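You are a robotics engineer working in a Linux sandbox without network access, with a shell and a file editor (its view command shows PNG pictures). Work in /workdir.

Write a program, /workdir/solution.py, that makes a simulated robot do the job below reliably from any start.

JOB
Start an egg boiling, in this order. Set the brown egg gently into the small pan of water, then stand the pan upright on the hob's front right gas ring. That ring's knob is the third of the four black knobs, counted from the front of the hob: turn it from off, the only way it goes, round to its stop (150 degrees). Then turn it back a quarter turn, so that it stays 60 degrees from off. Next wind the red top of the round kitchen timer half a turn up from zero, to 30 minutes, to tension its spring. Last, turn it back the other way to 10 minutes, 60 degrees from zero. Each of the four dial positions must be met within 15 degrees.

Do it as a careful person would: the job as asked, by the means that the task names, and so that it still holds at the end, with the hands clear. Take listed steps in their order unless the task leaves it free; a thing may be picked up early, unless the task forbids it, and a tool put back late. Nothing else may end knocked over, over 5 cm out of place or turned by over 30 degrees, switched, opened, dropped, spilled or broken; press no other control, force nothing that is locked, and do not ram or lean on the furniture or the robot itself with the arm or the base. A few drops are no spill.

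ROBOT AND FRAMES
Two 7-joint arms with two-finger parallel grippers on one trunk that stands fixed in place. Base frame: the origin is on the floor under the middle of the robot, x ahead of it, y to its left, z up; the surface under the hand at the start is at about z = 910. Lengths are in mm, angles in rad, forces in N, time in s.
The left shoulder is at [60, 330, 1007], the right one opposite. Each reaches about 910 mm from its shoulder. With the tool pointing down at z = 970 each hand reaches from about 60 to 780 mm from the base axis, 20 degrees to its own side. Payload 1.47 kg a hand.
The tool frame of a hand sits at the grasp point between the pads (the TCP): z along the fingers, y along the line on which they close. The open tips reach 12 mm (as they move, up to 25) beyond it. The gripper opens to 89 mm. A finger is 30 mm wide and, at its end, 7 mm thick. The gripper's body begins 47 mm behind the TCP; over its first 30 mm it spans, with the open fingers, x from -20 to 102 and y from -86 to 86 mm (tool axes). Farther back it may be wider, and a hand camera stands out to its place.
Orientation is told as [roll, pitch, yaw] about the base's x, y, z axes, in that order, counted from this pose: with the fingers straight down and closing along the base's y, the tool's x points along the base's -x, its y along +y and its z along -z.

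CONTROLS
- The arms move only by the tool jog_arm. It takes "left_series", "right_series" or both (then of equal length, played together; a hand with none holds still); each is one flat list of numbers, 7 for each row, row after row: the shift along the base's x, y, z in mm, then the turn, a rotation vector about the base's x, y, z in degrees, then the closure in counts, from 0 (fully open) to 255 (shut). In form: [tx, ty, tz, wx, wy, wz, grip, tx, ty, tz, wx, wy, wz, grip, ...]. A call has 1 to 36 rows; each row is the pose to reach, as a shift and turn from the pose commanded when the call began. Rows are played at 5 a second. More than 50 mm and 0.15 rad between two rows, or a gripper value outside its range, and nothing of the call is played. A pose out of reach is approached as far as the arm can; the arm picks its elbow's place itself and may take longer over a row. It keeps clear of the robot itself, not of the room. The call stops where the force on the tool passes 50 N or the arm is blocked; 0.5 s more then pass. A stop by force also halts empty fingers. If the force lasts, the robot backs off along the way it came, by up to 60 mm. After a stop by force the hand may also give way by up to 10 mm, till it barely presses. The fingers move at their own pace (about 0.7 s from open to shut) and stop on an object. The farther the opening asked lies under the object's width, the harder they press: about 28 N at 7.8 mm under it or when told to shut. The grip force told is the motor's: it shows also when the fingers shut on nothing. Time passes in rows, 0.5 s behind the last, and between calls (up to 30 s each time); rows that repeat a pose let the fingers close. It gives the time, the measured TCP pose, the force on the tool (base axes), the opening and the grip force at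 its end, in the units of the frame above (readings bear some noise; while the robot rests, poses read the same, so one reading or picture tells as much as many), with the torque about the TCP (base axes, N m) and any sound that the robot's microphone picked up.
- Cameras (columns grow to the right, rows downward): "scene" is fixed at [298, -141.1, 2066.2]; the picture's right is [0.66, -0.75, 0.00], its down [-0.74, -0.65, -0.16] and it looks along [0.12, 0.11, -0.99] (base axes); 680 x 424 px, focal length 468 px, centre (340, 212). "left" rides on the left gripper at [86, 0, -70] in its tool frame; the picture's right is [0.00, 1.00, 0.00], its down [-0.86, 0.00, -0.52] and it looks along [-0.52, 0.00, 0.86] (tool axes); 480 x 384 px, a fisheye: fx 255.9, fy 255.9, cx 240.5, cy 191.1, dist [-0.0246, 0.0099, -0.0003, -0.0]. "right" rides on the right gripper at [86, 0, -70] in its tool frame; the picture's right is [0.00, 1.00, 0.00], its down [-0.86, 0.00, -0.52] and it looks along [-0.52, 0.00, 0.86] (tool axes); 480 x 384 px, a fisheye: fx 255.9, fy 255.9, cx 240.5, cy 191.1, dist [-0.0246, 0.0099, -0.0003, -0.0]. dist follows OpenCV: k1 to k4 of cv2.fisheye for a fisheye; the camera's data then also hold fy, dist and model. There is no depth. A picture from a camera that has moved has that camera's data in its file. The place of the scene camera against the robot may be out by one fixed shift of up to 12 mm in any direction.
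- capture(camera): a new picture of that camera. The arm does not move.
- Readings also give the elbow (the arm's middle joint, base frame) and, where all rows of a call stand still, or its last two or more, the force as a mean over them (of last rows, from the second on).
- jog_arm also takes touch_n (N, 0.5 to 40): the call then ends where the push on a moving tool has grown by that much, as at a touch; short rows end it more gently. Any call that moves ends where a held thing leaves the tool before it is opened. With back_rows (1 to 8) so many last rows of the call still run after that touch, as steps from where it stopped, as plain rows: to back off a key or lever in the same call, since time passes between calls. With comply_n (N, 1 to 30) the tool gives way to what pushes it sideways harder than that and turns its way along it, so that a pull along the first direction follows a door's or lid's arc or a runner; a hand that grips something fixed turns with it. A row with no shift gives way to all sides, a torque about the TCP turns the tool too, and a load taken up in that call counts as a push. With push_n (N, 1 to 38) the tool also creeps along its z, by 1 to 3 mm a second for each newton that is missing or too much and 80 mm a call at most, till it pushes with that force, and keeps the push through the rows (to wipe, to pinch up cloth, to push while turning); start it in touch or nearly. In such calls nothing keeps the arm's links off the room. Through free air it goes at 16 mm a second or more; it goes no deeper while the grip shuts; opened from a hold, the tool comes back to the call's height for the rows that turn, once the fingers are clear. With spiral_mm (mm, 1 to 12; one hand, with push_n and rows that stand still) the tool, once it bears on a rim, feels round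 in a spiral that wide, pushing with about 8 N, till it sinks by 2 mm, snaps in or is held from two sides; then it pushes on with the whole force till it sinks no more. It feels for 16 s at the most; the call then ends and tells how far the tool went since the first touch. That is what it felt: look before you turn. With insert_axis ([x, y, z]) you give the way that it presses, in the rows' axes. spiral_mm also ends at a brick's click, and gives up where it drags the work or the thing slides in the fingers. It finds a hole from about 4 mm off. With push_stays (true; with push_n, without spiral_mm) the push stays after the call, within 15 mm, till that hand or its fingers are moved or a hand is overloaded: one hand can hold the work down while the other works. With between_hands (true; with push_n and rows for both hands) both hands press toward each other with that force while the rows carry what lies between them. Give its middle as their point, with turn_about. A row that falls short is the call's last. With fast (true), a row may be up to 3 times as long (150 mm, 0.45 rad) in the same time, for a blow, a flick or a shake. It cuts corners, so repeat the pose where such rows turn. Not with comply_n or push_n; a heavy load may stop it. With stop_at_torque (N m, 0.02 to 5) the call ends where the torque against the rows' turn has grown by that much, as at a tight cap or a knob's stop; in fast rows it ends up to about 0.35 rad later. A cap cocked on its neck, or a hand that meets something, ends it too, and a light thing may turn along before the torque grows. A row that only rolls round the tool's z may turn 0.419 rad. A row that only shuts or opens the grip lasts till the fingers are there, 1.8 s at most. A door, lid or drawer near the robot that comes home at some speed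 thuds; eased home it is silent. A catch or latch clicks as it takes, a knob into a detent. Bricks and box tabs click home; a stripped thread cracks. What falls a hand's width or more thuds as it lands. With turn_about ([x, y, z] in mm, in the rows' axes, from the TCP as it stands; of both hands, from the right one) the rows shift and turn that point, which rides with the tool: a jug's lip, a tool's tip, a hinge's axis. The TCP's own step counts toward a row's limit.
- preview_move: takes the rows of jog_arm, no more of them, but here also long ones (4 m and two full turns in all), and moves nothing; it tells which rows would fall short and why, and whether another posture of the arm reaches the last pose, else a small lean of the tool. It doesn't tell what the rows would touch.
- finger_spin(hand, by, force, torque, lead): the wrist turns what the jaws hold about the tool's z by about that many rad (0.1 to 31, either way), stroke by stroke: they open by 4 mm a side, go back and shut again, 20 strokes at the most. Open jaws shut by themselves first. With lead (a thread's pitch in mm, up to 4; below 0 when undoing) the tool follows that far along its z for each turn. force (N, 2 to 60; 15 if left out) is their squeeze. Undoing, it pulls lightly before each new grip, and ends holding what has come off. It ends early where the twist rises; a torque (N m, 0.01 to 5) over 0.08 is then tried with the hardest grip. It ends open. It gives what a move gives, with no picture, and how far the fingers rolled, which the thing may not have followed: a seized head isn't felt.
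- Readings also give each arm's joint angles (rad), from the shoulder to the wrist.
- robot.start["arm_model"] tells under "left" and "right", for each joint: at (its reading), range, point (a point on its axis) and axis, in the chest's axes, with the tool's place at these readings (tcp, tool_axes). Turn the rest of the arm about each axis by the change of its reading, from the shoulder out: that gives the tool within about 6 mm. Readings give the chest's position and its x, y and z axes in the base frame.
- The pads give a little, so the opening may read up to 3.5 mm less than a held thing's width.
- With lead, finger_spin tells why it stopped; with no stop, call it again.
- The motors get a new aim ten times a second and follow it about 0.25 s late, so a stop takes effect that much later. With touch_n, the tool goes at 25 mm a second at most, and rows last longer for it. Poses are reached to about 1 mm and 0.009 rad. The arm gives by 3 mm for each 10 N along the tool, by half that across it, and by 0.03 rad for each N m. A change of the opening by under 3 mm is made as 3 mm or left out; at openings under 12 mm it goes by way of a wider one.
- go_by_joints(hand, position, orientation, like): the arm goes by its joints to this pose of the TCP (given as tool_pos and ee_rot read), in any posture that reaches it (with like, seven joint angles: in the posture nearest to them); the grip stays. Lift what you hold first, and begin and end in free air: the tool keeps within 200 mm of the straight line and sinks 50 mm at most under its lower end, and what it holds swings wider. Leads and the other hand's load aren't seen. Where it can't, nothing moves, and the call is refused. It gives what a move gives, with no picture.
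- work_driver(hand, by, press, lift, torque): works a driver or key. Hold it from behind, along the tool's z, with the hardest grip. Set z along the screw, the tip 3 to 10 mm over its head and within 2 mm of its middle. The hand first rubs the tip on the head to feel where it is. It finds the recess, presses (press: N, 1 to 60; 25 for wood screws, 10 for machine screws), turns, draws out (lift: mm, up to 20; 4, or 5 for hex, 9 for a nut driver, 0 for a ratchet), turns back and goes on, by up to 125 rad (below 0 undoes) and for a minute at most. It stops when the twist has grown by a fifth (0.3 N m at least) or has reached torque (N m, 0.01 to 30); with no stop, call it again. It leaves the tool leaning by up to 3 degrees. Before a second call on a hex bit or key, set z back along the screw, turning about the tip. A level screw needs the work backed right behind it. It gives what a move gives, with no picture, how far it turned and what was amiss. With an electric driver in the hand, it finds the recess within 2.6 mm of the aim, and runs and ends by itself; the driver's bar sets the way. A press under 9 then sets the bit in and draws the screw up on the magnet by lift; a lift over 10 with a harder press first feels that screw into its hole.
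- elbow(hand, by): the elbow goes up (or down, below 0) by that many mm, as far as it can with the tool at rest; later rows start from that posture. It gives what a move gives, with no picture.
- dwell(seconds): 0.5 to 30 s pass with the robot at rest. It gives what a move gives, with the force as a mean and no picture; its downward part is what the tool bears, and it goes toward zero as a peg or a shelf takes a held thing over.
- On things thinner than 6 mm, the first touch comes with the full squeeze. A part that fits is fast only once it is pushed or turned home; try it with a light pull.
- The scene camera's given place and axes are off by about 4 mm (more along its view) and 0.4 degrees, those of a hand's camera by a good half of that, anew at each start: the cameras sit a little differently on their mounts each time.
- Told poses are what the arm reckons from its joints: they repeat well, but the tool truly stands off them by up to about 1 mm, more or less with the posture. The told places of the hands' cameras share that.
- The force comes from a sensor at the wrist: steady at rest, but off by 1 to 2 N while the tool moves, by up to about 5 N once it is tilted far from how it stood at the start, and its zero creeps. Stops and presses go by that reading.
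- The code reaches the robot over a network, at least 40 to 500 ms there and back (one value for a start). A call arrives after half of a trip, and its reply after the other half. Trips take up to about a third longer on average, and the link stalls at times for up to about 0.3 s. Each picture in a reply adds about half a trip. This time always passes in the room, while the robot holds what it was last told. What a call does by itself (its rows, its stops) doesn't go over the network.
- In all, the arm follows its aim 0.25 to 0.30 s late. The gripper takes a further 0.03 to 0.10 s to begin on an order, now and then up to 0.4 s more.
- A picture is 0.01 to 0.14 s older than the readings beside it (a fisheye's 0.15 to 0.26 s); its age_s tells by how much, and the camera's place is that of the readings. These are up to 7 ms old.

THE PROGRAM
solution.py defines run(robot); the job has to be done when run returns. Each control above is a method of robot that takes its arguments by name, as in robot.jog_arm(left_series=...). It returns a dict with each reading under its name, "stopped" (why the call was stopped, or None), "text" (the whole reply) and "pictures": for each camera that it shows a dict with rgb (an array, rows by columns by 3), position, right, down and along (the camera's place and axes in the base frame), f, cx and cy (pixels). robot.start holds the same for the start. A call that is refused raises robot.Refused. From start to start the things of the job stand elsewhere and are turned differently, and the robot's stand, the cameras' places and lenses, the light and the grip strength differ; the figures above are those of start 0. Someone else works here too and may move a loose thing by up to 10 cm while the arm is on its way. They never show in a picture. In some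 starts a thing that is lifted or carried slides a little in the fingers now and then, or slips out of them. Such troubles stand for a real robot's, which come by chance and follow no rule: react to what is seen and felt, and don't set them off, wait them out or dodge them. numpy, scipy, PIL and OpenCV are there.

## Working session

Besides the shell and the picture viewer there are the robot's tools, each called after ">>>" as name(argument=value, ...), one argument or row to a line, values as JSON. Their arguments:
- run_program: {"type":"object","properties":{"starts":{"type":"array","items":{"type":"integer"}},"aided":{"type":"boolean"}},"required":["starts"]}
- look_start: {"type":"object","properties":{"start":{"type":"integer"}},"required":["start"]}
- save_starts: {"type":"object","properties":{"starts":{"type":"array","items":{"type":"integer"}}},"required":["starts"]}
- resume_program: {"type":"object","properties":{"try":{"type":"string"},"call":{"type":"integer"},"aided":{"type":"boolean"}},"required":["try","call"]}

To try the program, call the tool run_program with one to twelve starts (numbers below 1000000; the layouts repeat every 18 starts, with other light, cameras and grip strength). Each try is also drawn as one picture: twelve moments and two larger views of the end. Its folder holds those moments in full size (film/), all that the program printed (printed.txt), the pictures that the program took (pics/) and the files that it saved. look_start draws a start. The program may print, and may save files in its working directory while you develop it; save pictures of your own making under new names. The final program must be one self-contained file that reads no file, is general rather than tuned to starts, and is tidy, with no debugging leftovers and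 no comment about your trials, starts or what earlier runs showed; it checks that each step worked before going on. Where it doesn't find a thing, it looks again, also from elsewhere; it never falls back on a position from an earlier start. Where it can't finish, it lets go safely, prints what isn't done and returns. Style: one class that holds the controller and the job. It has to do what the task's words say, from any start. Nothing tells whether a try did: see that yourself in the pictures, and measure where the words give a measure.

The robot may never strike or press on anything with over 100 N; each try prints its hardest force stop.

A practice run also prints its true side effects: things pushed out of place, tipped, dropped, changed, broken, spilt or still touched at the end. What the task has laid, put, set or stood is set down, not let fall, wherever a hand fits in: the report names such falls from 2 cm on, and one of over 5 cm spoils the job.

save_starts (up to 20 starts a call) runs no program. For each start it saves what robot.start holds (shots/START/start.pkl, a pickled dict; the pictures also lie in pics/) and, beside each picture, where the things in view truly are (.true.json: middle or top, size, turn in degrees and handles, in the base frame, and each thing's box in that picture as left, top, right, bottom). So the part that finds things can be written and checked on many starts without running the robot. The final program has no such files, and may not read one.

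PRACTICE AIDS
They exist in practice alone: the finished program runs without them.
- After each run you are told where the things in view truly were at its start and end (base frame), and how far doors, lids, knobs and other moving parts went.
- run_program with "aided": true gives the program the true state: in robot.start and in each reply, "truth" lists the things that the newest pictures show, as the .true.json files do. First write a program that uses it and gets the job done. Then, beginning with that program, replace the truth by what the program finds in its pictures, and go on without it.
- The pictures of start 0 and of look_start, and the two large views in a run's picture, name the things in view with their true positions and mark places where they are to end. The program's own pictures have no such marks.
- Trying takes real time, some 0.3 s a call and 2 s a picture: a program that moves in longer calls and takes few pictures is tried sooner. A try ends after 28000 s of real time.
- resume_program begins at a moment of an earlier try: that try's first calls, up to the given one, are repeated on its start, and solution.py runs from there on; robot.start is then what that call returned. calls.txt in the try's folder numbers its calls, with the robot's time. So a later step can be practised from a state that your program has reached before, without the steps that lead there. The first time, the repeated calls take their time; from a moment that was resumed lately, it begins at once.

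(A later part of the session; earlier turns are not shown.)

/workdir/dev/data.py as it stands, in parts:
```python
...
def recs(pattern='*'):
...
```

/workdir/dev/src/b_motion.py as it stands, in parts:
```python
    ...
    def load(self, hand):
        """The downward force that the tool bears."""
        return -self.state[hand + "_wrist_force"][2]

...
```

```bash
cd /workdir && cat dev/src/c_sense.py
```

```text
    # ------------------------------------------------------------------ pictures

    @staticmethod
    def project(picture, points):
        """The pixels at which a hand's fisheye camera shows these points."""
        seen = np.asarray(points, float) - picture["position"]
        x, y, z = (seen @ np.asarray(picture[axis]) for axis in ("right", "down", "along"))
        off_axis = np.hypot(x, y) + 1e-9
        t = np.arctan2(off_axis, z)
        scale = t * np.polyval([*picture["dist"][::-1], 1], t * t) / off_axis
        return np.stack([picture["cx"] + picture["f"] * x * scale, picture["cy"] + picture["fy"] * y * scale], -1)

    @staticmethod
    def rays(picture, pixels):
        """The unit directions in which these pixels look."""
        x, y = ((pixels - (picture["cx"], picture["cy"])) / (picture["f"], picture["fy"])).T
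        t = bent = np.hypot(x, y) + 1e-9
        for _ in range(6):
            t = bent / np.polyval([*picture["dist"][::-1], 1], t * t)
        axes = np.array([picture["right"], picture["down"], picture["along"]])
        return np.stack([x * np.sin(t) / bent, y * np.sin(t) / bent, np.cos(t)], -1) @ axes

    @staticmethod
    def at_height(picture, rays, z):
        return picture["position"] + rays * (z - picture["position"][2]) / np.minimum(rays[..., 2:], -1e-3)

    def sample(self, picture, image, points):
        """The image's values at a 2-D array of points; NaN outside it."""
        pixels = self.project(picture, points).astype(np.float32)
        return cv2.remap(image, pixels[..., 0], pixels[..., 1], cv2.INTER_LINEAR, borderValue=[np.nan] * 4)

    def top_view(self, picture, image, middle, half, z, cell):
        """The image as seen from straight above at height z, and the place of each of its cells."""
        steps = np.arange(-half, half + cell / 2, cell)
        grid = np.stack(np.meshgrid(middle[0] + steps, middle[1] + steps, [z], indexing="ij"), -1)[:, :, 0]
        return self.sample(picture, image, grid), grid[..., :2]

    def lightness(self, picture):
        """Log of the brightness; NaN on the palm, on a held egg and in the lens's black corners."""
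        light = np.log(cv2.GaussianBlur(picture["rgb"].astype(np.float32).mean(axis=2), (0, 0), 0.6) + 15)
        rows, columns = np.indices(light.shape)
        down, aside = (rows - picture["cy"]) / picture["fy"], abs(columns - picture["cx"]) / picture["f"]
        light[(down > 0.56) | (np.hypot(down, aside) > 1.02)] = np.nan
        if self.held == "egg":
            light[(down > 0.05) & (aside < 0.2 + 0.7 * down)] = np.nan
        return light

    @staticmethod
    def redness(picture, blur=0.8):
        rgb = cv2.GaussianBlur(picture["rgb"].astype(np.float32), (0, 0), blur) + 35
        return np.log(rgb[..., 0] / rgb[..., 1])

    @staticmethod
    def disc_scores(view, radius, side=None):
        """For each cell, how well it is the middle of a light disc (up to 1) or a dark one (down to -1).

        With a side, only the part of the edge that faces that way counts.
        """
        slopes = [np.nan_to_num(cv2.Sobel(view, cv2.CV_32F, dx, dy) / 8) for dx, dy in ((0, 1), (1, 0))]
        steep = np.hypot(*slopes) + 0.1
        span = np.arange(-int(radius) - 3, int(radius) + 4)
        offsets = np.meshgrid(span, span, indexing="ij")
        distance = np.hypot(*offsets) + 1e-9
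        ring = np.exp(-0.5 * (distance - radius) ** 2)
        if side is not None:
            ring *= offsets[0] * side[0] + offsets[1] * side[1] > -0.25 * distance * np.hypot(*side)
        return sum(cv2.filter2D(slope / steep, -1, (-ring * offset / distance / ring.sum()).astype(np.float32),
                                borderType=cv2.BORDER_CONSTANT) for slope, offset in zip(slopes, offsets))

    @staticmethod
    def peaks(scores, grid, count, spacing):
        """The places and values of the best scores that lie apart."""
        scores, found = scores.copy(), []
        for _ in range(count):
            best = np.unravel_index(np.argmax(scores), scores.shape)
            found.append((grid[best], float(scores[best])))
            scores[np.linalg.norm(grid - grid[best], axis=2) < spacing] = -np.inf
        return found

    def blobs(self, picture, image, level, z):
        """The patches of an image that lie over a level, as ellipses seen at height z.

        Each has its place, its half axes square to the line of sight, the level direction of its
        long axis, how far its outline strays from the ellipse, and the image's step across it.
        """
        mask = cv2.morphologyEx((image > level).astype(np.uint8), cv2.MORPH_OPEN, np.ones((3, 3), np.uint8))
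        steps = cv2.morphologyEx(image, cv2.MORPH_GRADIENT, np.ones((5, 5), np.uint8))
        for outline in cv2.findContours(mask, cv2.RETR_EXTERNAL, cv2.CHAIN_APPROX_NONE)[0]:
            if not 20 <= len(outline) <= 700:
                continue
            rays = self.rays(picture, outline[:, 0].astype(float))
            sight = rays.mean(axis=0) / np.linalg.norm(rays.mean(axis=0))
            if sight[2] > -0.3 or (rays @ sight).min() < 0.7:
                continue
            depth = (z - picture["position"][2]) / sight[2]
            across = np.cross(sight, (1, 0, 0))
            plane = np.array([across, np.cross(sight, across)]) / np.linalg.norm(across)
            flat = rays @ plane.T / (rays @ sight)[:, None] * depth
            m = cv2.moments(flat.astype(np.float32))
            if m["m00"] < 100:
                continue
            middle = np.array([m["m10"], m["m01"]]) / m["m00"]
            spread, turn = np.linalg.eigh(np.array([[m["mu20"], m["mu11"]], [m["mu11"], m["mu02"]]]) / m["m00"])
            axes = 2 * np.sqrt(np.maximum(spread, 1e-6))
            stray = np.std(np.linalg.norm((flat - middle) @ turn / axes, axis=1))
            long_way = turn[:, 1] @ plane
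            yield {"place": self.at_height(picture, depth * sight + middle @ plane, z)[:2],
                   "axes": axes + 0.5 * depth / picture["f"], "stray": stray, "rays": rays,
                   "colour": picture["rgb"][tuple(outline[:, 0].mean(axis=0).astype(int)[::-1])].astype(float),
                   "step": np.percentile(steps[outline[:, 0, 1], outline[:, 0, 0]], 35),
                   "direction": bearing(long_way - sight * long_way[2] / sight[2])}

    # ------------------------------------------------------------------ finding things

    @staticmethod
    def in_reach(place, near=None, within=140):
        if near is not None:
            return apart(place, near) < within
        return 220 < place[0] < 800 and -560 < place[1] < 200

    def brown_blobs(self, picture, z):
        red = self.redness(picture)
        red[cv2.dilate(red, np.ones((5, 5), np.uint8)) > 0.68] = 0.1
        for level in np.arange(0.12, 0.46, 0.02):
            yield from (blob for blob in self.blobs(picture, red, level, z) if blob["step"] > 0.05)

    def find_egg(self, picture, near=None, within=140, z=EGG_Z):
        """The egg's place and the direction of its long axis, or None."""
        fits = []
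        for blob in self.brown_blobs(picture, z):
            short, long = blob["axes"]
            misfit = abs(short - EGG_SHORT) / 3 + max(long - EGG_LONG, 0, EGG_SHORT - long) / 3 + blob["stray"] / 0.06
            if misfit < 3.2 and self.in_reach(blob["place"], near, within):
                fits.append((misfit - 10 * blob["step"], blob))
        if not fits:
            return None
        blob = min(fits, key=lambda fit: fit[0])[1]
        self.dbg = (blob["axes"].round(1), round(blob["stray"], 3), round(blob["step"], 2))
        return blob["place"], blob["direction"]

    def find_timer(self, picture, near=None):
        """The middle of the timer's red top, or None."""
        red = self.redness(picture)
        best = (0.45, None)
        for level in (0.45, 0.58):
            for blob in self.blobs(picture, red, level, TIMER_TOP - 8):
                if not (24 < blob["axes"][1] < 40 and self.in_reach(blob["place"], near)):
                    continue
                edge = self.at_height(picture, blob["rays"], TIMER_TOP - 9)[:, :2]
                middle = blob["place"]
                for slack in (8, 6, 4, 3, 3, 2, 2, 2):
                    distance = np.linalg.norm(edge - middle, axis=1)
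                    outward, gap = (edge - middle) / distance[:, None], distance - TIMER_R
                    weight = 1 / (1 + (gap / slack) ** 2)
                    middle = middle + np.linalg.lstsq(outward * weight[:, None], gap * weight, rcond=None)[0]
                if np.mean(abs(gap) < 4) > best[0]:
                    best = (np.mean(abs(gap) < 4), middle)
        return best[1]

    def find_bystanders(self, picture):
        """Posts for what must not be knocked: the kitchen roll and small things such as a cork."""
        posts = []
        for blob in self.brown_blobs(picture, COUNTER + 20):
            _, green, blue = blob["colour"] + 8
            if 8 < blob["axes"][0] < 15 and blob["axes"][1] < 26 and blob["stray"] < 0.12 and green > 1.4 * blue \
                    and self.in_reach(blob["place"]) and all(apart(blob["place"], p) > 25 for p in posts):
                posts.append((*blob["place"], 14, COUNTER + 40))
        view, grid = self.top_view(picture, self.lightness(picture), (760, -100), 220, COUNTER + 12, 3)
        toward = picture["position"][:2] - (760, -100)
        for place, score in self.peaks(self.disc_scores(view, ROLL_FOOT_R / 3, toward), grid, 3, 60):
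            offsets = grid - place
            foot = view[(abs(np.linalg.norm(offsets, axis=2) - 65) < 8) & (offsets @ toward > 0)]
            if score > 0.35 and np.mean(abs(foot - np.nanmax(foot)) < 0.2) > 0.5:
                return posts + [(*place, 50, COUNTER + 300), (*place, ROLL_FOOT_R, COUNTER + 14)]
        return posts

    @staticmethod
    def pan_outline():
        """Short runs of the pan's edges, from the rim's middle with the handle along x.

        Gives their points, their outward normals and their weights: the rim with its pouring
        lip, then the steel neck and the sides of the handle.
        """
        runs = []
        for first in range(15, 345, 15):
            angles = first + np.arange(0.0, 18, 3)
            lip = 9.5 * np.clip(1 - abs(angles - 270) / 34, 0, None) ** 1.5
            runs.append([(*((RIM_R + bulge) * heading(a)), 0) for a, bulge in zip(angles, lip)])
        for side in (-1, 1):
            stretches = [np.linspace(72, 86, 6)] + [np.linspace(r, r + 20, 6) for r in (90, 110, 130, 150)]
            runs += [[(r, side * np.interp(r, (87, 89, 140), (8.5, 11, 13.5)), 5 + (max(r, 87) - 160) / 4)
                      for r in stretch[::-side]] for stretch in stretches]
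        runs.append([(88, y, -6) for y in np.linspace(-6, 6, 6)])
        runs = np.array(runs)
        normals = np.cross(np.diff(runs, axis=1), (0, 0, 1))
        weights = np.array([1.0] * 22 + [2, 0.7, 0.7, 0.7, 0.7] * 2 + [2])
        return (runs[:, 1:] + runs[:, :-1]) / 2, normals / np.linalg.norm(normals, axis=2)[..., None], weights

    def pan_scores(self, picture, light, poses, pace):
        """How well the pan's edges show at each pose (x, y, z of the rim's middle, handle's direction)."""
        points, normals, weights = self.pan_outline()
        turns = Rotation.from_euler("z", poses[:, 3], degrees=True).as_matrix()
        pace = max(pace, 1.2 * np.linalg.norm(poses[0, :3] - picture["position"]) / picture["f"])
        patches = points[:, :, None] + normals[:, :, None] * pace * np.arange(-1.5, 2)[:, None]
        seen = self.sample(picture, light, patches.reshape(-1, 3) @ turns.transpose(0, 2, 1) + poses[:, None, :3])
        seen = seen.reshape(len(poses), *patches.shape[:3])
        across = (np.diff(seen, axis=3) ** 2).mean(axis=2) @ (0.25, 0.5, 0.25)
        along = (np.diff(seen, axis=2) ** 2).mean(axis=(2, 3)) * 1.5 * (pace / 3.5) ** 2
        edge = (across - along) / (across + along + 0.006)
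        lighter = np.tanh((seen[..., :2] - seen[..., 2:]).mean(axis=(2, 3)) / 0.3)
        runs = np.where(weights < 1, edge, 0.7 * edge + 0.3 * np.maximum(lighter, 0))
        return np.nan_to_num(runs) @ weights / np.maximum(np.isfinite(runs) @ weights, 0.7 * weights.sum())

    def fit_pan(self, picture, light, pose, *searches):
        """Improves a pose of the pan by these grid searches and two finer ones; gives its score too."""
        three, five = np.linspace(-1, 1, 3), np.linspace(-1, 1, 5)
        score = 0.0
        for pace, *search in (*searches, (1.8, 2 * five, 2 * five, 3 * three, 2 * three),
                              (1.2, three, three, 1.5 * three, 2 * five)):
            poses = pose + np.stack(np.meshgrid(*search), -1).reshape(-1, 4)
            scores = self.pan_scores(picture, light, poses, pace)
            pose, score = poses[np.argmax(scores)], scores.max()
        return score, pose

    def find_held_pan(self, picture, expected):
        """The pose of the pan in the hand, which may have slid or sagged from the one expected; or None."""
        shifts = np.arange(-24, 25, 4)
        score, pose = self.fit_pan(picture, self.lightness(picture), np.array(expected),
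                                   (3, shifts, shifts, np.arange(-30, 7, 6), 0),
                                   (2.5, shifts[5:8] / 2, shifts[5:8] / 2, (-3, 0, 3), np.arange(-8, 9, 2)))
        self.dbg = score
        return pose if score > 0.4 else None

    def find_pan(self, picture, rim_z, near=None):
        """The pan's middle and the direction of its handle, or None."""
        def possible(pose):
            behind = self.at_height(picture, pose[:3] - picture["position"], COUNTER + 12)
            return self.in_reach(pose, near) and all(apart(behind, p) > 45 for p in self.bystanders if p[2] > 40)

        light = self.lightness(picture)
        middle, half = ((520, -170), 380) if near is None else (near, 210)
        view, grid = self.top_view(picture, light, middle, half, rim_z, 2)
        shifts, all_round = np.linspace(-4, 4, 5), np.arange(-180, 180, 2)
        searches = [(2.5, 0, 0, 0, all_round), (2.5, shifts, shifts, 1.5 * shifts, 0), (2, 0, 0, 0, all_round)]
        fits = [self.fit_pan(picture, light, np.array([*place, rim_z, 0]), *searches)
                for place, _ in self.peaks(self.disc_scores(view, RIM_R / 2), grid, 6, 15)]
        if near is not None:
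            fits.append(self.fit_pan(picture, light, np.array([*near, rim_z, self.handle]), searches[1]))
        score, pose = max(fits, key=lambda fit: fit[0] * possible(fit[1]))
        self.dbg2 = [(s, p) for s, p in fits if possible(p)]
        self.dbg = score
        if score < 0.4 or not possible(pose):
            return None
        return self.at_height(picture, pose[:3] - picture["position"], rim_z)[:2], wrap(pose[3])

    def egg_is_in_pan(self, picture):
        """Whether the egg lies in the pan; notes also whether dark cracks run over its shell."""
        z = self.pan_base + 5 + EGG_SHORT
        if not (egg := self.find_egg(picture, self.pan, 45, z)):
            return False
        shell = np.nan_to_num(self.top_view(picture, self.lightness(picture), egg[0], 12, z, 0.5)[0])
        cracks = np.percentile(ndimage.grey_closing(shell, 11) - shell, 97)
        self.dbg = cracks
        self.egg_cracked = cracks > 0.18
        return True

    def stub_scores(self, picture, shape, middle, half, cell):
        """How well a dark round stub on the hob stands at each place: its top's far edge and its foot's near one."""
        light, away, scores = self.lightness(picture), middle - picture["position"][:2], 0
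        for (radius, z), side in zip(shape, (away, -away)):
            view, grid = self.top_view(picture, light, middle, half, z, cell)
            scores = scores - self.disc_scores(view, radius / cell, side) / 2
        return scores, grid

    def find_knobs(self, picture):
        """The row of four knobs, from the front of the hob to its back, or None."""
        scores, grid = self.stub_scores(picture, KNOB_SHAPE, np.array([540, 120]), 260, 2)
        row = np.array([np.roll(scores, -round(k * KNOB_PITCH / 2), axis=0) for k in range(4)])
        first, score = self.peaks((row.min(axis=0) + row.mean(axis=0)) / 2, grid, 1, 0)[0]
        self.dbg = score
        return first + np.outer(np.arange(4), (KNOB_PITCH, 0)) if score > 0.25 else None

    def find_stub(self, picture, shape, near, cell):
        """The middle of a knob or a burner close to a place, or None."""
        scores, grid = self.stub_scores(picture, shape, near, shape[1][0] + 25, cell)
        place, score = self.peaks(scores * (np.linalg.norm(grid - near, axis=2) < 16), grid, 1, 0)[0]
        self.dbg = score
        return place if score > 0.15 else None

    def find_burner(self, picture, near):
        return self.find_stub(picture, BURNER_SHAPE, near, 1.5)

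    def find_knob(self, picture, near):
        return self.find_stub(picture, KNOB_SHAPE, near, 1.0)

    def knob_angle(self, picture, knob):
        """How far the knob's orange line is turned clockwise from straight back, or None."""
        rgb = picture["rgb"].astype(np.float32)
        view, grid = self.top_view(picture, np.log((rgb[..., 0] + 25) / (rgb[..., 1] + 25)) * (rgb[..., 0] - rgb[..., 2]),
                                   knob, 17, KNOB_Z, 0.3)
        view = cv2.GaussianBlur(np.nan_to_num(view), (0, 0), 1.5) * (np.linalg.norm(grid - knob, axis=2) < 17)
        top = view[np.linalg.norm(grid - knob, axis=2) < 11].max()
        _, labels = cv2.connectedComponents((view > 0.35 * top).astype(np.uint8))
        line = grid[labels == labels[view == top][0]] - knob
        if top < 6 or len(line) < 40:
            return None
        spread, axes = np.linalg.eigh(np.cov(line.T))
        if spread[1] < 3 * spread[0]:
            return None
        return wrap(-bearing(axes[:, 1] * np.sign(axes[:, 1] @ line.mean(axis=0))) - 90) + 90

    def unrolled(self, picture, image, timer, heights):
        """The image along the side of the timer that faces the camera, averaged over these heights."""
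        angles = bearing(picture["position"][:2] - timer) + np.arange(-58, 58.1, 0.5)
        ring = timer + TIMER_R * heading(angles).T
        points = np.array([np.column_stack([ring, np.full(len(ring), z)]) for z in heights])
        return angles, np.nan_to_num(self.sample(picture, image, points).mean(axis=0))

    def find_index(self, picture, timer):
        """The direction of the red mark on the timer's black foot, or None."""
        angles, red = self.unrolled(picture, self.redness(picture, 0.5), timer, COUNTER + np.arange(25, 32))
        ridge = np.minimum(red[16:-16] - red[:-32], red[16:-16] - red[32:])
        best = np.argmax(ridge)
        self.dbg = ridge[best]
        if ridge[best] < 0.15:
            return None
        return np.average(angles[16:-16], weights=np.maximum(ridge - ridge[best] / 2, 0) * (abs(np.arange(len(ridge)) - best) < 12))

    def find_numerals(self, picture, timer):
        """The direction of one of the scale's numerals, which stand 60 degrees apart; or None."""
        angles, light = self.unrolled(picture, self.lightness(picture), timer, COUNTER + np.arange(45, 48.6, 0.5))
        ink = ndimage.grey_closing(light, 45) - light
        ink *= np.cos(np.radians(angles - angles.mean())) ** 2 * (abs(angles - angles.mean()) < 48)
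        wave = np.sum(ink * np.exp(6j * np.radians(angles)))
        self.dbg = (abs(wave), abs(wave) / (ink.sum() + 1e-9), angles[np.argmax(ink)] - angles.mean())
        if abs(wave) < max(1.0, 0.45 * ink.sum()) or abs(angles[np.argmax(ink)] - angles.mean()) > 41:
            return None
        return np.degrees(np.angle(wave)) / 6
```

```bash
cd /workdir && cat dev/x3.py dev/log.py dev/build.sh dev/clean.sh dev/lg.sh dev/scan.py dev/src/z_tail.py; ls runs | tail -20
```

```text
class Faulty(Logged):
    def __init__(self, robot):
        super().__init__(robot); self.count = {}; self.egg0 = self.T['egg']['centre'][0]
        self.plan = PLANS[int(round(self.egg0))]
    def hook(self, name):
        k = self.count[name] = self.count.get(name, 0) + 1
        f = self.plan.get((name, k))
        if f: self.say('#### FAULT', name, k); f(self)
def shift(what, d):
    return lambda b: setattr(b, what, getattr(b, what) + np.array(d, float))
def drop(b):
    keep = b.opening['right']; b.fingers('right', 70); b.fingers('right', keep)
def rehand(b):
    global SHOULDER
    b.force_left = True
PLANS = {
 357: {('look_into_pan', 1): shift('pan', (-90, 30)), ('pick_egg', 1): shift('egg', (80, 45)), ('carry_egg', 1): shift('pan', (-70, -60)),
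       ('pick_pan', 1): shift('pan', (-60, 75)), ('read_scale', 1): shift('timer', (90, -35)), ('turn_timer', 1): shift('timer', (40, -90)), ('turn_timer', 2): shift('timer', (75, 60))},
 306: {('carry_low', 1): drop, ('carry_low', 4): drop, ('pan_route', 2): shift('ring', (22, -18)), ('let_go', 4): shift('ring', (-22, 18))},
 356: {('pick_egg', 1): shift('egg', (20, -95)), ('carry_egg', 1): shift('pan', (-30, 90)), ('pick_pan', 1): shift('pan', (20, -95)), ('turn_timer', 1): shift('timer', (95, -20))},
}
def _hooked(name):
    def f(self, *a, **k):
        self.hook(name); return getattr(Logged, name)(self, *a, **k)
    return f
for _n in {n for p in PLANS.values() for n, _ in p}: setattr(Faulty, _n, _hooked(_n))
def run(robot):
    Faulty(robot).run()

import json, sys
class Logged(EggBoiler):
    """dev only: logs calls and truth"""
    def __init__(self, robot):
        super().__init__(robot); self.T = {}; self.n = 0; self.recs = []; self.lines = open('log.txt', 'w'); self.note(robot.start)
    def note(self, r):
        for t in r.get('truth', []) or []:
            self.T[t['name'] + ('_top' if 'top' in t else '')] = t
        self.fresh = {t['name'] + ('_top' if 'top' in t else '') for t in r.get('truth', []) or []}
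    def who(self):
        f = sys._getframe(2); out = []
        while f:
            if f.f_code.co_name not in ('run', 'play', 'must_go', 'look', '<module>', '<genexpr>', 'f') and 'self' in f.f_locals and f.f_locals['self'] is self: out.append(f.f_code.co_name)
            f = f.f_back
        return '<'.join(out[:3])
    def say(self, *a):
        print(*a, file=self.lines); self.lines.flush()
    def play(self, hand, rows, **o):
        ok = super().play(hand, rows, **o); r = self.state; p, y, pt = self.pose(hand)
        extra = [l for l in r['text'].split('\n') if l.startswith('heard') or 'short' in l]
        self.say('%6.1f %s %-40s n%d p %s y %.1f pt %.1f F %s M %s w %.1f/%.0f gf %.0f %s %s %s' % (r['clock'], hand[0], self.who(), len(rows), np.round(p, 1).tolist(), y, pt, r[hand + '_wrist_force'], r[hand + '_torque'], self.width(hand), self.opening[hand], r[hand + '_gripper_force'], o or '', (r['stopped'] or '')[:110], [e[:110] for e in extra] or ''))
        return ok
    def look(self, hand):
        r = self.robot.capture(camera=hand); self.note(r); self.n += 1
        p = r['pictures'][hand]; T = self.T
        g = lambda n, k: T[n].get(k) if n in T and n in self.fresh else None
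        self.recs.append(dict(n=self.n, hand=hand, who=self.who(), pose=np.hstack(self.pose(hand)).tolist(), width=self.width(hand), position=np.array(p['position']).tolist(), truth={k: T[k] for k in self.fresh}))
        json.dump(self.recs, open('recs.json', 'w'))
        self.say('   LOOK', self.n, self.who(), *(['egg', g('egg', 'centre'), 'pan', g('milk pan_top', 'top'), g('milk pan', 'yaw'), g('milk pan', 'tilt'), 'knob', g('front right hob knob', 'now'), 'tim', g('dial', 'centre'), g('kitchen timer', 'yaw'), g('dial', 'now')] if self.fresh else []))
        return p
cd /workdir; cat dev/src/a_head.py dev/src/b_motion.py dev/src/c_sense.py dev/src/d_job.py dev/log.py dev/shadow.py $1 > solution.py; python3 -c "import solution"
cd /workdir; cat dev/src/a_head.py dev/src/b_motion.py dev/src/c_sense.py dev/src/d_job.py dev/src/z_tail.py | grep -v 'self\.dbg' > solution.py; python3 -c "import solution"; wc -l solution.py
# usage: lg.sh rundir [grep pattern] [width]
D=$(ls -d /workdir/runs/$1* | tail -1)
sed -e 's/ pt -\?0\.[0-9]//' -e 's/\[\([-0-9.]*\), \([-0-9.]*\), \([-0-9.]*\)\]/(\1 \2 \3)/g' -e 's/\.0\([ )]\)/\1/g' -e 's/ (right hand)//' -e 's/ (left hand)//' -e 's/the force on the tool changed.*/TOUCH/' $D/log.txt | tr -s ' ' | grep -E "${2:-.}" | cut -c1-${3:-220}
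import sys,glob,re,json,numpy as np,ast
for d in sorted(glob.glob(f'/workdir/runs/{sys.argv[1]}*')):
    try: L=open(d+'/log.txt').read().split('\n')
    except Exception: continue
    R=json.load(open(d+'/recs.json')); print('==',d.split('/')[-1],len(R),'looks')
    last={}
    for r in R:
        for n,k in (('egg','centre'),('milk pan_top','top'),('dial','centre'),('cork','centre')):
            if n in r['truth']:
                p=np.array(r['truth'][n][k])
                if n in last and np.linalg.norm(p-last[n])>12 and not re.search('set_egg|egg<|carry_egg|carry_pan|pan_onto_ring$|^pan_onto|swing',r['who']) and not (n=='egg' and r['who'].startswith('look_into')): print('  MOVED',n,last[n],p,r['n'],r['who'])
                last[n]=p
    look=''; sc={}
    for l in L:
        if 'LOOK' in l: look=' '.join(l.split()[1:3])[:40]
        m=re.match(r'\s+SEE (\w+) (.*) dbg (.*)',l)
        if m:
            if m[2]=='None' and not (m[1]=='find_egg' and 'look_into' in look) : print('  none',m[1],look,m[3])
            elif m[1] in('find_pan','find_held_pan','find_knob','find_index','find_burner'): sc.setdefault(m[1][5:],[]).append(m[3])
            elif m[1] in('read_scale','turn_timer'): sc.setdefault('tm',[]).append(m[2])
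            elif m[1]=='find_bystanders': sc.setdefault('by',[]).append(len(ast.literal_eval(m[2])))
        elif 'stopped' in l or 'heard' in l or 'short' in l:
            if not re.search('set_down|turn_knob',l) or 'heard' in l and 'turn_knob' not in l: print('  ',re.sub(r'\s+',' ',l)[:230])
    print('  ',' | '.join(k+' '+' '.join(map(str,v)) for k,v in sc.items()))

def run(robot):
    EggBoiler(robot).run()
016_start21
016_start24
017_start24
018_start22
018_start23
018_start25
018_start27
018_start28
018_start42
019_start29
019_start30
019_start33
019_start34
019_start35
020_start30
020_start40
020_start43
021_start27
021_start29
021_start33
```

```bash
cd /workdir && sh dev/lg.sh 021_start33 'FAULT|egg|pan' 200 | head -90; ls runs/021_start33 runs/021_start33/film; cat runs/021_start33/printed.txt | head
```

```text
 LOOK 1 survey_hob egg (356 -119 929) pan (624 -252 915) -178 0 knob 0 tim (432 -31 958) 86 0.0
 LOOK 2 survey_counter<egg_into_pan egg (356 -119 929) pan (624 -252 915) -178 0 knob 0 tim (432 -31 958) 86 0.0
 SEE find_pan [[625.0, -254.6], -178.0] dbg 0.81
 SEE find_egg [[355.8, -122.7], 133.4] dbg [[21.8, 28.3], 0.03, 0.19]
 12 r go<travel<look_into_pan n10 p (462.7 -205.3 1154.6) y -86.5 pt 15 F (-0.9 -0.3 -0.5) M (0.05 -0.13 -0.04) w 88.9/89 gf 0 {'fast': True} 
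 15 r go<travel<look_into_pan n10 p (585.5 -259.2 1090.3) y -172.2 pt 29.9 F (0 0.3 -0.4) M (-0.05 -0.04 -0.02) w 88.9/89 gf 0 {'fast': True} 
 LOOK 3 look_into_pan<egg_into_pan egg (356 -119 929) pan (624 -252 915) -178 0 knob 0 tim (432 -31 958) 86 0.0
 SEE find_pan [[623.0, -248.5], -177.0] dbg 0.89
 SEE find_egg None dbg None
#### FAULT pick_egg 1
 SEE egg_grasp (-45 63 13) dbg None
 20 r go<travel<pick_egg n15 p (375.4 -217.8 1048.1) y -45 F (-0.2 0.3 -0.4) M (-0.04 -0.02 0) w 62.7/63 gf 0 {'fast': True} 
 LOOK 4 pick_egg<egg_into_pan egg (356 -119 929) pan (624 -252 915) -178 0 knob 0 tim (432 -31 958) 86 0.0
 SEE find_egg [[354.7, -123.2], 136.6] dbg [[22.1, 28.5], 0.03, 0.21]
 SEE egg_grasp (-45 56 14.3) dbg None
 22.7 r go<travel<pick_egg n5 p (354.7 -122.6 1047.6) y -45.1 F (0 0.2 -0.5) M (-0.04 0 0) w 55.9/56 gf 0 {'fast': False} 
 LOOK 5 pick_egg<egg_into_pan egg (356 -119 929) pan (624 -252 915) -178 0 knob 0 tim (432 -31 958) 86 0.0
 SEE find_egg [[353.4, -120.9], 134.4] dbg [[21.7, 28.6], 0.03, 0.22]
 SEE egg_grasp (-45 56 14.1) dbg None
 SEE egg_grasp (-45 56 14.1) dbg None
 24.8 r go<pick_egg<egg_into_pan n2 p (354.1 -121.8 1036) y -45.1 F (-0.5 0.2 -0.2) M (-0.03 -0.06 0) w 55.9/56 gf 0 {'fast': False} 
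 29.5 r feel_down<pick_egg<egg_into_pan n19 p (353.6 -121.3 941.5) y -45.1 F (-0.5 0.2 -0.2) M (-0.03 -0.06 0.01) w 55.9/56 gf 0 {'touch_n': 4} 
 LOOK 6 pick_egg<egg_into_pan egg (356 -119 929) pan (624 -252 915) -178 0 knob 0 tim (432 -31 958) 86 0.0
 SEE find_egg [[351.9, -118.8], 137.0] dbg [[20.6, 27.1], 0.02, 0.22]
 32.5 r hold<fingers<pick_egg n3 p (353.4 -121.2 941.6) y -45 F (-0.6 0.3 0.1) M (-0.07 -0.07 0) w 40.7/37 gf 20 
#### FAULT carry_egg 1
 34.3 r go<carry<carry_egg n4 p (353.3 -121.7 959.9) y -45 F (-0.5 0.1 -0.9) M (-0.03 -0.06 0) w 40.7/37 gf 21 {'fast': False} 
 41 r carry_low<carry_egg<egg_into_pan n15 p (593.5 -158.3 1030) y -45 F (-0.2 0.1 -0.7) M (-0.02 -0.02 0) w 40.7/37 gf 21 
 LOOK 7 find_pan_past_egg<carry_egg<egg_into_pan egg (593 -158 1019) pan (624 -252 915) -178 0 knob 0 tim (432 -31 958) 86 0.0
 SEE find_pan None dbg 0.23
 44.4 r go<carry<find_pan_past_egg n7 p (664.3 -229.5 1048) y -45 F (-0.3 0.3 -0.6) M (-0.05 -0.05 0.01) w 40.7/37 gf 21 {'fast': False} 
 LOOK 8 find_pan_past_egg<carry_egg<egg_into_pan egg (664 -229 1037) pan (624 -252 915) -178 0 knob 0 tim (432 -31 958) 86 0.0
 SEE find_pan [[623.0, -252.5], -178.0] dbg 0.88
 48.8 r carry_low<carry_egg<egg_into_pan n4 p (623.6 -252.7 1030.4) y -45 F (0 0.4 -0.7) M (-0.07 0.01 0) w 40.7/37 gf 21 
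 LOOK 9 find_pan_past_egg<carry_egg<egg_into_pan egg (623 -253 1019) pan (624 -252 915) -178 0 knob 0 tim (432 -31 958) 86 0.0
 SEE find_pan [[622.0, -251.5], -177.0] dbg 0.88
 53.5 r feel_down<carry_egg<egg_into_pan n14 p (623.4 -253.1 964.9) y -45 F (-0.7 0.2 -0.5) M (-0.03 -0.1 0.01) w 40.7/37 gf 21 {'touch_n': 4} 
 64.5 r go<travel<look_into_pan n6 p (479.5 -253.3 1057.7) y -45 F (-0.1 0.3 -0.3) M (-0.05 0 0) w 88.9/89 gf 0 {'fast': False} 
 68.5 r go<travel<look_into_pan n15 p (452.5 -257.1 1090.4) y -171.9 pt 30 F (0.1 0.6 -0.3) M (-0.1 0 -0.04) w 88.9/89 gf 0 {'fast': True} 
 70.6 r go<travel<look_into_pan n6 p (583.4 -256.7 1090) y -171.9 pt 29.9 F (-0.5 0.9 -0.4) M (-0.12 -0.07 -0.08) w 88.9/89 gf 0 {'fast': False} 
 LOOK 10 look_into_pan<egg_into_pan egg (625 -252 934) pan (624 -252 915) -178 0 knob 0 tim (432 -31 958) 86 0.0
 SEE find_pan [[624.0, -247.5], -177.0] dbg 0.89
 SEE find_egg [[624.8, -248.8], 132.9] dbg [[20.5, 27.0], 0.03, 0.29]
 LOOK 11 survey_counter<pan_onto_ring egg (625 -252 934) pan (624 -252 915) -178 0 knob 0 tim (432 -31 958) 86 0.0
#### FAULT pick_pan 1
 LOOK 12 over_handle<pick_pan<pan_onto_ring egg (625 -252 934) pan (624 -252 915) -178 0 knob 0 tim (432 -31 958) 86 0.0
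 SEE find_pan [[623.4, -249.6], -177.0] dbg 0.84
 86.1 r go<travel<look_into_pan n5 p (584.5 -254.3 1090.4) y -171.8 pt 30 F (0.4 0.8 -0.6) M (-0.1 0.02 -0.05) w 88.9/89 gf 0 {'fast': False} 
 LOOK 13 look_into_pan<pan_onto_ring egg (625 -252 934) pan (624 -252 915) -178 0 knob 0 tim (432 -31 958) 86 0.0
 SEE find_pan [[623.4, -248.6], -177.0] dbg 0.86
 SEE find_egg [[624.9, -249.2], 132.6] dbg [[20.5, 27.1], 0.03, 0.29]
 LOOK 14 survey_counter<pan_onto_ring egg (625 -252 934) pan (624 -252 915) -178 0 knob 0 tim (432 -31 958) 86 0.0
 LOOK 15 over_handle<pick_pan<pan_onto_ring egg (625 -252 934) pan (624 -252 915) -178 0 knob 0 tim (432 -31 958) 86 0.0
 SEE find_pan [[622.4, -248.6], -178.0] dbg 0.88
 101.1 r go<over_handle<pick_pan n2 p (519.2 -252.2 1040.4) y -177.9 pt 29.9 F (-0.1 0.5 0.1) M (-0.07 0 -0.04) w 52.1/52 gf 0 {'fast': False} 
 104.7 r feel_down<pick_pan<pan_onto_ring n13 p (518.7 -252.7 980.1) y -177.9 pt 29.9 F (0.1 0.5 -0.5) M (-0.07 -0.02 -0.04) w 52.1/52 gf 0 {'touch_n': 4} 
 LOOK 16 pick_pan<pan_onto_ring egg (625 -252 934) pan (624 -252 915) -178 0 knob 0 tim (432 -31 958) 86 0.0
 SEE find_pan [[621.5, -248.7], -178.0] dbg 0.85
 108.4 r feel_down<set_down<pick_pan n9 p (519 -252.9 963.1) y -177.9 pt 29.8 F (-0.1 0.6 0.2) M (-0.09 0.01 -0.04) w 52.1/52 gf 0 {'touch_n': 2.5} stopped in row 9: TOUCH
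 109.9 r feel_down<set_down<pick_pan n3 p (519.1 -252.9 963.1) y -177.9 pt 29.8 F (-0.2 0.6 -0.1) M (-0.09 -0.05 -0.04) w 52.1/52 gf 0 {'touch_n': 2.5} stopped in row 3: TOUCH
 111.8 r hold<fingers<pick_pan n3 p (519 -253 963.3) y -178 pt 29.9 F (0.8 0 0.4) M (0.04 0.13 -0.1) w 24.3/0 gf 22 
 114.4 r go<carry<carry_pan n5 p (518.4 -252.7 976.9) y -178.1 pt 29.6 F (-0.3 0.4 -7.8) M (-0.09 0.57 -0.02) w 24.3/0 gf 22 {'fast': False} 
 LOOK 17 pan_in_hand<carry_pan<pan_onto_ring egg (617 -248 947) pan (623 -252 928) -179 0 knob 0 tim (432 -31 958) 86 0.0
 SEE find_held_pan [623.3, -243.2, 987.1, -175.1] dbg 0.65
 121 r carry_low<carry_pan<pan_onto_ring n12 p (490.8 -160.1 990.6) y -145.1 pt 29.5 F (-0.8 -0.3 -7.7) M (-0.32 0.4 -0.01) w 24.3/0 gf 22 
 LOOK 18 pan_in_hand<carry_pan<pan_onto_ring egg (570 -102 961) pan (577 -101 941) -146 1 knob 0 tim (432 -31 958) 86 0.0
 SEE find_held_pan [575.1, -99.6, 1006.8, -146.1] dbg 0.75
 129 r carry_low<carry_pan<pan_onto_ring n24 p (395.2 219.4 1025.2) y -144.7 pt 29.7 F (-0.5 -0.3 -7.9) M (-0.32 0.42 0) w 24.3/0 gf 22 
 LOOK 19 pan_in_hand<carry_pan<pan_onto_ring egg (475 278 995) pan (482 278 976) -145 0 knob 0 tim (432 -31 958) 86 0.0
 SEE find_held_pan [481.0, 276.5, 1029.4, -148.7] dbg 0.6
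 131.2 r go<carry<carry_pan n2 p (394.6 221.5 1025.9) y -144.8 pt 29.7 F (-0.6 -0.2 -7.7) M (-0.34 0.42 0.01) w 24.3/0 gf 22 {'fast': False} 
 LOOK 20 pan_onto_ring egg (473 281 977) pan (482 281 958) -145 0 knob 0 tim (432 -31 958) 86 0.0
 SEE find_pan [[479.2, 286.0], -144.8] dbg 0.73
 SEE find_egg [[472.4, 283.6], 160.9] dbg [[20.5, 26.0], 0.03, 0.2]
 145.4 r go<travel<pan_onto_ring n13 p (380.6 -121 1099.9) y -145 pt 29.8 F (-0.6 0.2 -0.3) M (-0.03 -0.08 -0.04) w 52.1/52 gf 0 {'fast': False} 
 LOOK 21 grip_knob<set_gas egg (473 281 977) pan (482 281 958) -145 0 knob 0 tim (432 -31 958) 86 0.0
 LOOK 22 grip_knob<set_gas egg (473 281 977) pan (482 281 958) -145 0 knob 0 tim (432 -31 958) 86 0.0
 LOOK 23 read_knob<set_gas egg (473 281 977) pan (482 281 958) -145 0 knob -0 tim (432 -31 958) 86 0.0
 LOOK 24 read_knob<set_gas egg (473 281 977) pan (482 281 958) -145 0 knob 148.8 tim (432 -31 958) 86 0.0
 LOOK 25 read_knob<set_gas egg (473 281 977) pan (482 281 958) -145 0 knob 61.3 tim (432 -31 958) 86 0.0
 LOOK 26 set_gas egg (473 281 977) pan (482 281 958) -145 0 knob 60.8 tim (432 -31 958) 86 0.0
 LOOK 27 survey_counter<search_timer<set_timer egg (473 281 977) pan (482 281 958) -145 0 knob 60.8 tim (432 -31 958) 86 0.0
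 LOOK 28 view_scale<find_marks<read_scale egg (473 281 977) pan (482 281 958) -145 0 knob 60.8 tim (432 -31 958) 86 0.0
 LOOK 29 view_scale<find_marks<read_scale egg (473 281 977) pan (482 281 958) -145 0 knob 60.8 tim (432 -31 958) 86 0.0
 LOOK 30 view_scale<find_marks<read_scale egg (473 281 977) pan (482 281 958) -145 0 knob 60.8 tim (432 -31 958) 86 0.0
 LOOK 31 view_scale<find_marks<read_scale egg (473 281 977) pan (482 281 958) -145 0 knob 60.8 tim (432 -31 958) 86 0.0
#### FAULT turn_timer 1
 LOOK 32 sight_timer<centre_over_timer<turn_timer egg (473 281 977) pan (482 281 958) -145 0 knob 60.8 tim (432 -31 958) 86 0.0
 LOOK 33 sight_timer<centre_over_timer<turn_timer egg (473 281 977) pan (482 281 958) -145 0 knob 60.8 tim (432 -31 958) 86 0.0
 LOOK 34 sight_timer<centre_over_timer<turn_timer egg (473 281 977) pan (482 281 958) -145 0 knob 60.8 tim (432 -31 958) 86 0.0
runs/021_start33:
calls.txt
film
film.png
log.txt
pics
printed.txt
recs.json
solution.py

runs/021_start33/film:
00_0s.png
01_20s.png
02_44s.png
03_60s.png
04_83s.png
05_105s.png
06_129s.png
07_153s.png
08_185s.png
09_207s.png
10_244s.png
11_277s.png
Done: the egg is in the pan on the ring, the gas is on and the timer runs.
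```

```bash
cd /workdir && sh dev/lg.sh 021_start33 '^ ?(5[3-9]|6[0-4]|13[1-9]|14[0-5])[. ]' 220; sh dev/lg.sh 021_start33 'LOOK' 200 | tail -12; python3 - <<'E'
import json
R=json.load(open('/workdir/runs/021_start33/recs.json'))
for r in R:
    e=r['truth'].get('egg')
    if e: print(r['n'],r['who'][:30],{k:v for k,v in e.items() if k not in('box','name','size')})
E
```

```text
 53.5 r feel_down<carry_egg<egg_into_pan n14 p (623.4 -253.1 964.9) y -45 F (-0.7 0.2 -0.5) M (-0.03 -0.1 0.01) w 40.7/37 gf 21 {'touch_n': 4} 
 56.5 r feel_down<set_down<let_go n11 p (623.4 -252.9 946.5) y -45 F (-0.4 0.3 0.2) M (-0.06 -0.08 0.01) w 40.7/37 gf 21 {'touch_n': 2} stopped in row 10: TOUCH
 57.9 r feel_down<set_down<let_go n3 p (623.4 -252.9 946.5) y -45 F (-0.4 0.3 0.1) M (-0.05 -0.05 0.01) w 40.7/37 gf 21 {'touch_n': 2} stopped in row 2: TOUCH
 59.6 r hold<fingers<let_go n3 p (623.5 -252.9 946.6) y -45 F (-0.5 0.2 0) M (-0.05 -0.07 0.01) w 52.4/53 gf 0 
 62.3 r go<rise<let_go n8 p (622.9 -253.3 1047.8) y -45 F (-0.2 0.4 -0.3) M (-0.06 -0.02 0) w 52.4/53 gf 0 {'fast': False} 
 64.5 r go<travel<look_into_pan n6 p (479.5 -253.3 1057.7) y -45 F (-0.1 0.3 -0.3) M (-0.05 0 0) w 88.9/89 gf 0 {'fast': False} 
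 131.2 r go<carry<carry_pan n2 p (394.6 221.5 1025.9) y -144.8 pt 29.7 F (-0.6 -0.2 -7.7) M (-0.34 0.42 0.01) w 24.3/0 gf 22 {'fast': False} 
 134.3 r feel_down<set_down<let_go n11 p (394.5 222.3 1006.5) y -144.5 pt 30 F (-0.7 0.6 -4.8) M (-0.37 0.17 0.01) w 24.3/0 gf 22 {'touch_n': 4} stopped in row 11: TOUCH
 135.8 r feel_down<set_down<let_go n3 p (394.3 222.2 1006.2) y -144.7 pt 30.3 F (-0.5 0.4 -4.2) M (-0.18 0.25 0) w 24.3/0 gf 22 {'touch_n': 4} stopped in row 3: TOUCH
 138.6 r hold<fingers<let_go n3 p (394.5 222.6 1006) y -144.6 pt 29.7 F (-0.5 0 1.7) M (-0.09 0.05 -0.01) w 52.1/52 gf 0 
 140.9 r go<rise<let_go n7 p (394.2 222.2 1089.8) y -145 pt 29.7 F (-0.5 -0.4 -1) M (0.07 -0.12 0) w 52.1/52 gf 0 {'fast': False} 
 145.4 r go<travel<pan_onto_ring n13 p (380.6 -121 1099.9) y -145 pt 29.8 F (-0.6 0.2 -0.3) M (-0.03 -0.08 -0.04) w 52.1/52 gf 0 {'fast': False} 
 LOOK 26 set_gas egg (473 281 977) pan (482 281 958) -145 0 knob 60.8 tim (432 -31 958) 86 0.0
 LOOK 27 survey_counter<search_timer<set_timer egg (473 281 977) pan (482 281 958) -145 0 knob 60.8 tim (432 -31 958) 86 0.0
 LOOK 28 view_scale<find_marks<read_scale egg (473 281 977) pan (482 281 958) -145 0 knob 60.8 tim (432 -31 958) 86 0.0
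 LOOK 29 view_scale<find_marks<read_scale egg (473 281 977) pan (482 281 958) -145 0 knob 60.8 tim (432 -31 958) 86 0.0
 LOOK 30 view_scale<find_marks<read_scale egg (473 281 977) pan (482 281 958) -145 0 knob 60.8 tim (432 -31 958) 86 0.0
 LOOK 31 view_scale<find_marks<read_scale egg (473 281 977) pan (482 281 958) -145 0 knob 60.8 tim (432 -31 958) 86 0.0
 LOOK 32 sight_timer<centre_over_timer<turn_timer egg (473 281 977) pan (482 281 958) -145 0 knob 60.8 tim (432 -31 958) 86 0.0
 LOOK 33 sight_timer<centre_over_timer<turn_timer egg (473 281 977) pan (482 281 958) -145 0 knob 60.8 tim (432 -31 958) 86 0.0
 LOOK 34 sight_timer<centre_over_timer<turn_timer egg (473 281 977) pan (482 281 958) -145 0 knob 60.8 tim (432 -31 958) 86 0.0
 LOOK 35 view_scale<find_marks<read_scale egg (473 281 977) pan (482 281 958) -145 0 knob 60.8 tim (432 -31 958) 86 177.1
 LOOK 36 sight_timer<centre_over_timer<turn_timer egg (473 281 977) pan (482 281 958) -145 0 knob 60.8 tim (432 -31 958) 86 176.9
 LOOK 37 view_scale<find_marks<read_scale egg (473 281 977) pan (482 281 958) -145 0 knob 60.8 tim (432 -32 958) 86 59.0
1 survey_hob {'centre': [356.0, -119.0, 929.0], 'yaw': -139.0, 'tilt': 98, 'foot_top_z': [898.0, 961.0]}
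2 survey_counter<egg_into_pan {'centre': [356.0, -119.0, 929.0], 'yaw': -139.0, 'tilt': 98, 'foot_top_z': [898.0, 961.0]}
3 look_into_pan<egg_into_pan {'centre': [356.0, -119.0, 929.0], 'yaw': -139.0, 'tilt': 98, 'foot_top_z': [898.0, 961.0]}
4 pick_egg<egg_into_pan {'centre': [356.0, -119.0, 929.0], 'yaw': -139.0, 'tilt': 98, 'foot_top_z': [898.0, 961.0]}
5 pick_egg<egg_into_pan {'centre': [356.0, -119.0, 929.0], 'yaw': -139.0, 'tilt': 98, 'foot_top_z': [898.0, 961.0]}
6 pick_egg<egg_into_pan {'centre': [356.0, -119.0, 929.0], 'yaw': -139.0, 'tilt': 98, 'foot_top_z': [898.0, 961.0]}
7 find_pan_past_egg<carry_egg<eg {'centre': [593.0, -158.0, 1019.0], 'yaw': -140.0, 'tilt': 99, 'foot_top_z': [988.0, 1049.0]}
8 find_pan_past_egg<carry_egg<eg {'centre': [664.0, -229.0, 1037.0], 'yaw': -140.0, 'tilt': 99, 'foot_top_z': [1006.0, 1068.0]}
9 find_pan_past_egg<carry_egg<eg {'centre': [623.0, -253.0, 1019.0], 'yaw': -140.0, 'tilt': 99, 'foot_top_z': [988.0, 1049.0]}
10 look_into_pan<egg_into_pan {'centre': [625.0, -252.0, 934.0], 'yaw': -139.0, 'tilt': 98, 'foot_top_z': [903.0, 966.0]}
11 survey_counter<pan_onto_ring {'centre': [625.0, -252.0, 934.0], 'yaw': -139.0, 'tilt': 98, 'foot_top_z': [903.0, 966.0]}
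12 over_handle<pick_pan<pan_onto_ {'centre': [625.0, -252.0, 934.0], 'yaw': -139.0, 'tilt': 98, 'foot_top_z': [903.0, 966.0]}
13 look_into_pan<pan_onto_ring {'centre': [625.0, -252.0, 934.0], 'yaw': -139.0, 'tilt': 98, 'foot_top_z': [903.0, 966.0]}
14 survey_counter<pan_onto_ring {'centre': [625.0, -252.0, 934.0], 'yaw': -139.0, 'tilt': 98, 'foot_top_z': [903.0, 966.0]}
15 over_handle<pick_pan<pan_onto_ {'centre': [625.0, -252.0, 934.0], 'yaw': -139.0, 'tilt': 98, 'foot_top_z': [903.0, 966.0]}
16 pick_pan<pan_onto_ring {'centre': [625.0, -252.0, 934.0], 'yaw': -139.0, 'tilt': 98, 'foot_top_z': [903.0, 966.0]}
17 pan_in_hand<carry_pan<pan_onto {'centre': [617.0, -248.0, 947.0], 'yaw': -141.0, 'tilt': 98, 'foot_top_z': [915.0, 979.0]}
18 pan_in_hand<carry_pan<pan_onto {'centre': [570.0, -102.0, 961.0], 'yaw': -107.0, 'tilt': 97, 'foot_top_z': [929.0, 992.0]}
19 pan_in_hand<carry_pan<pan_onto {'centre': [475.0, 278.0, 995.0], 'yaw': -106.0, 'tilt': 98, 'foot_top_z': [964.0, 1027.0]}
20 pan_onto_ring {'centre': [473.0, 281.0, 977.0], 'yaw': -106.0, 'tilt': 98, 'foot_top_z': [946.0, 1009.0]}
21 grip_knob<set_gas {'centre': [473.0, 281.0, 977.0], 'yaw': -106.0, 'tilt': 98, 'foot_top_z': [946.0, 1009.0]}
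22 grip_knob<set_gas {'centre': [473.0, 281.0, 977.0], 'yaw': -106.0, 'tilt': 98, 'foot_top_z': [946.0, 1009.0]}
23 read_knob<set_gas {'centre': [473.0, 281.0, 977.0], 'yaw': -106.0, 'tilt': 98, 'foot_top_z': [946.0, 1009.0]}
24 read_knob<set_gas {'centre': [473.0, 281.0, 977.0], 'yaw': -106.0, 'tilt': 98, 'foot_top_z': [946.0, 1009.0]}
25 read_knob<set_gas {'centre': [473.0, 281.0, 977.0], 'yaw': -106.0, 'tilt': 98, 'foot_top_z': [946.0, 1009.0]}
26 set_gas {'centre': [473.0, 281.0, 977.0], 'yaw': -106.0, 'tilt': 98, 'foot_top_z': [946.0, 1009.0]}
27 survey_counter<search_timer<se {'centre': [473.0, 281.0, 977.0], 'yaw': -106.0, 'tilt': 98, 'foot_top_z': [946.0, 1009.0]}
28 view_scale<find_marks<read_sca {'centre': [473.0, 281.0, 977.0], 'yaw': -106.0, 'tilt': 98, 'foot_top_z': [946.0, 1009.0]}
29 view_scale<find_marks<read_sca {'centre': [473.0, 281.0, 977.0], 'yaw': -106.0, 'tilt': 98, 'foot_top_z': [946.0, 1009.0]}
30 view_scale<find_marks<read_sca {'centre': [473.0, 281.0, 977.0], 'yaw': -106.0, 'tilt': 98, 'foot_top_z': [946.0, 1009.0]}
31 view_scale<find_marks<read_sca {'centre': [473.0, 281.0, 977.0], 'yaw': -106.0, 'tilt': 98, 'foot_top_z': [946.0, 1009.0]}
32 sight_timer<centre_over_timer< {'centre': [473.0, 281.0, 977.0], 'yaw': -106.0, 'tilt': 98, 'foot_top_z': [946.0, 1009.0]}
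33 sight_timer<centre_over_timer< {'centre': [473.0, 281.0, 977.0], 'yaw': -106.0, 'tilt': 98, 'foot_top_z': [946.0, 1009.0]}
34 sight_timer<centre_over_timer< {'centre': [473.0, 281.0, 977.0], 'yaw': -106.0, 'tilt': 98, 'foot_top_z': [946.0, 1009.0]}
35 view_scale<find_marks<read_sca {'centre': [473.0, 281.0, 977.0], 'yaw': -106.0, 'tilt': 98, 'foot_top_z': [946.0, 1009.0]}
36 sight_timer<centre_over_timer< {'centre': [473.0, 281.0, 977.0], 'yaw': -106.0, 'tilt': 98, 'foot_top_z': [946.0, 1009.0]}
37 view_scale<find_marks<read_sca {'centre': [473.0, 281.0, 977.0], 'yaw': -106.0, 'tilt': 98, 'foot_top_z': [946.0, 1009.0]}
```

```bash
cd /workdir && tail -5 runs/021_start33/calls.txt; grep -rl "does not stay" runs/ 2>/dev/null | head
```

```text
128 267.2 s jog_arm
129 268.8 s jog_arm
130 272.4 s jog_arm
131 272.9 s capture
132 276.8 s jog_arm
```

```bash
cd /workdir && cp solution.py dev/last_faulty.py && cat > solution.py <<'E'
def run(robot):
    for t in robot.start.get('truth', []) or []:
        if 'egg' in t['name'] or 'pan' in t['name']: print(t)
E
grep -n "" runs/021_start33/calls.txt | sed -n '50,85p'
```

```text
50:50 108.4 s jog_arm
51:51 109.9 s jog_arm
52:52 111.8 s jog_arm
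53:53 112.2 s preview_move
54:54 114.4 s jog_arm
55:55 114.8 s capture
56:56 116.9 s jog_arm
57:57 121.0 s jog_arm
58:58 121.4 s capture
59:59 123.1 s jog_arm
60:60 129.0 s jog_arm
61:61 129.3 s capture
62:62 131.2 s jog_arm
63:63 134.3 s jog_arm
64:64 135.8 s jog_arm
65:65 138.6 s jog_arm
66:66 140.9 s jog_arm
67:67 141.3 s capture
68:68 145.4 s jog_arm
69:69 146.8 s jog_arm
70:70 151.0 s jog_arm
71:71 153.2 s jog_arm
72:72 154.5 s jog_arm
73:73 155.0 s capture
74:74 158.4 s jog_arm
75:75 161.6 s jog_arm
76:76 162.1 s capture
77:77 163.8 s jog_arm
78:78 166.4 s jog_arm
79:79 168.7 s jog_arm
80:80 169.1 s capture
81:81 174.5 s jog_arm
82:82 177.7 s jog_arm
83:83 178.1 s capture
84:84 182.3 s jog_arm
85:85 182.7 s capture
```

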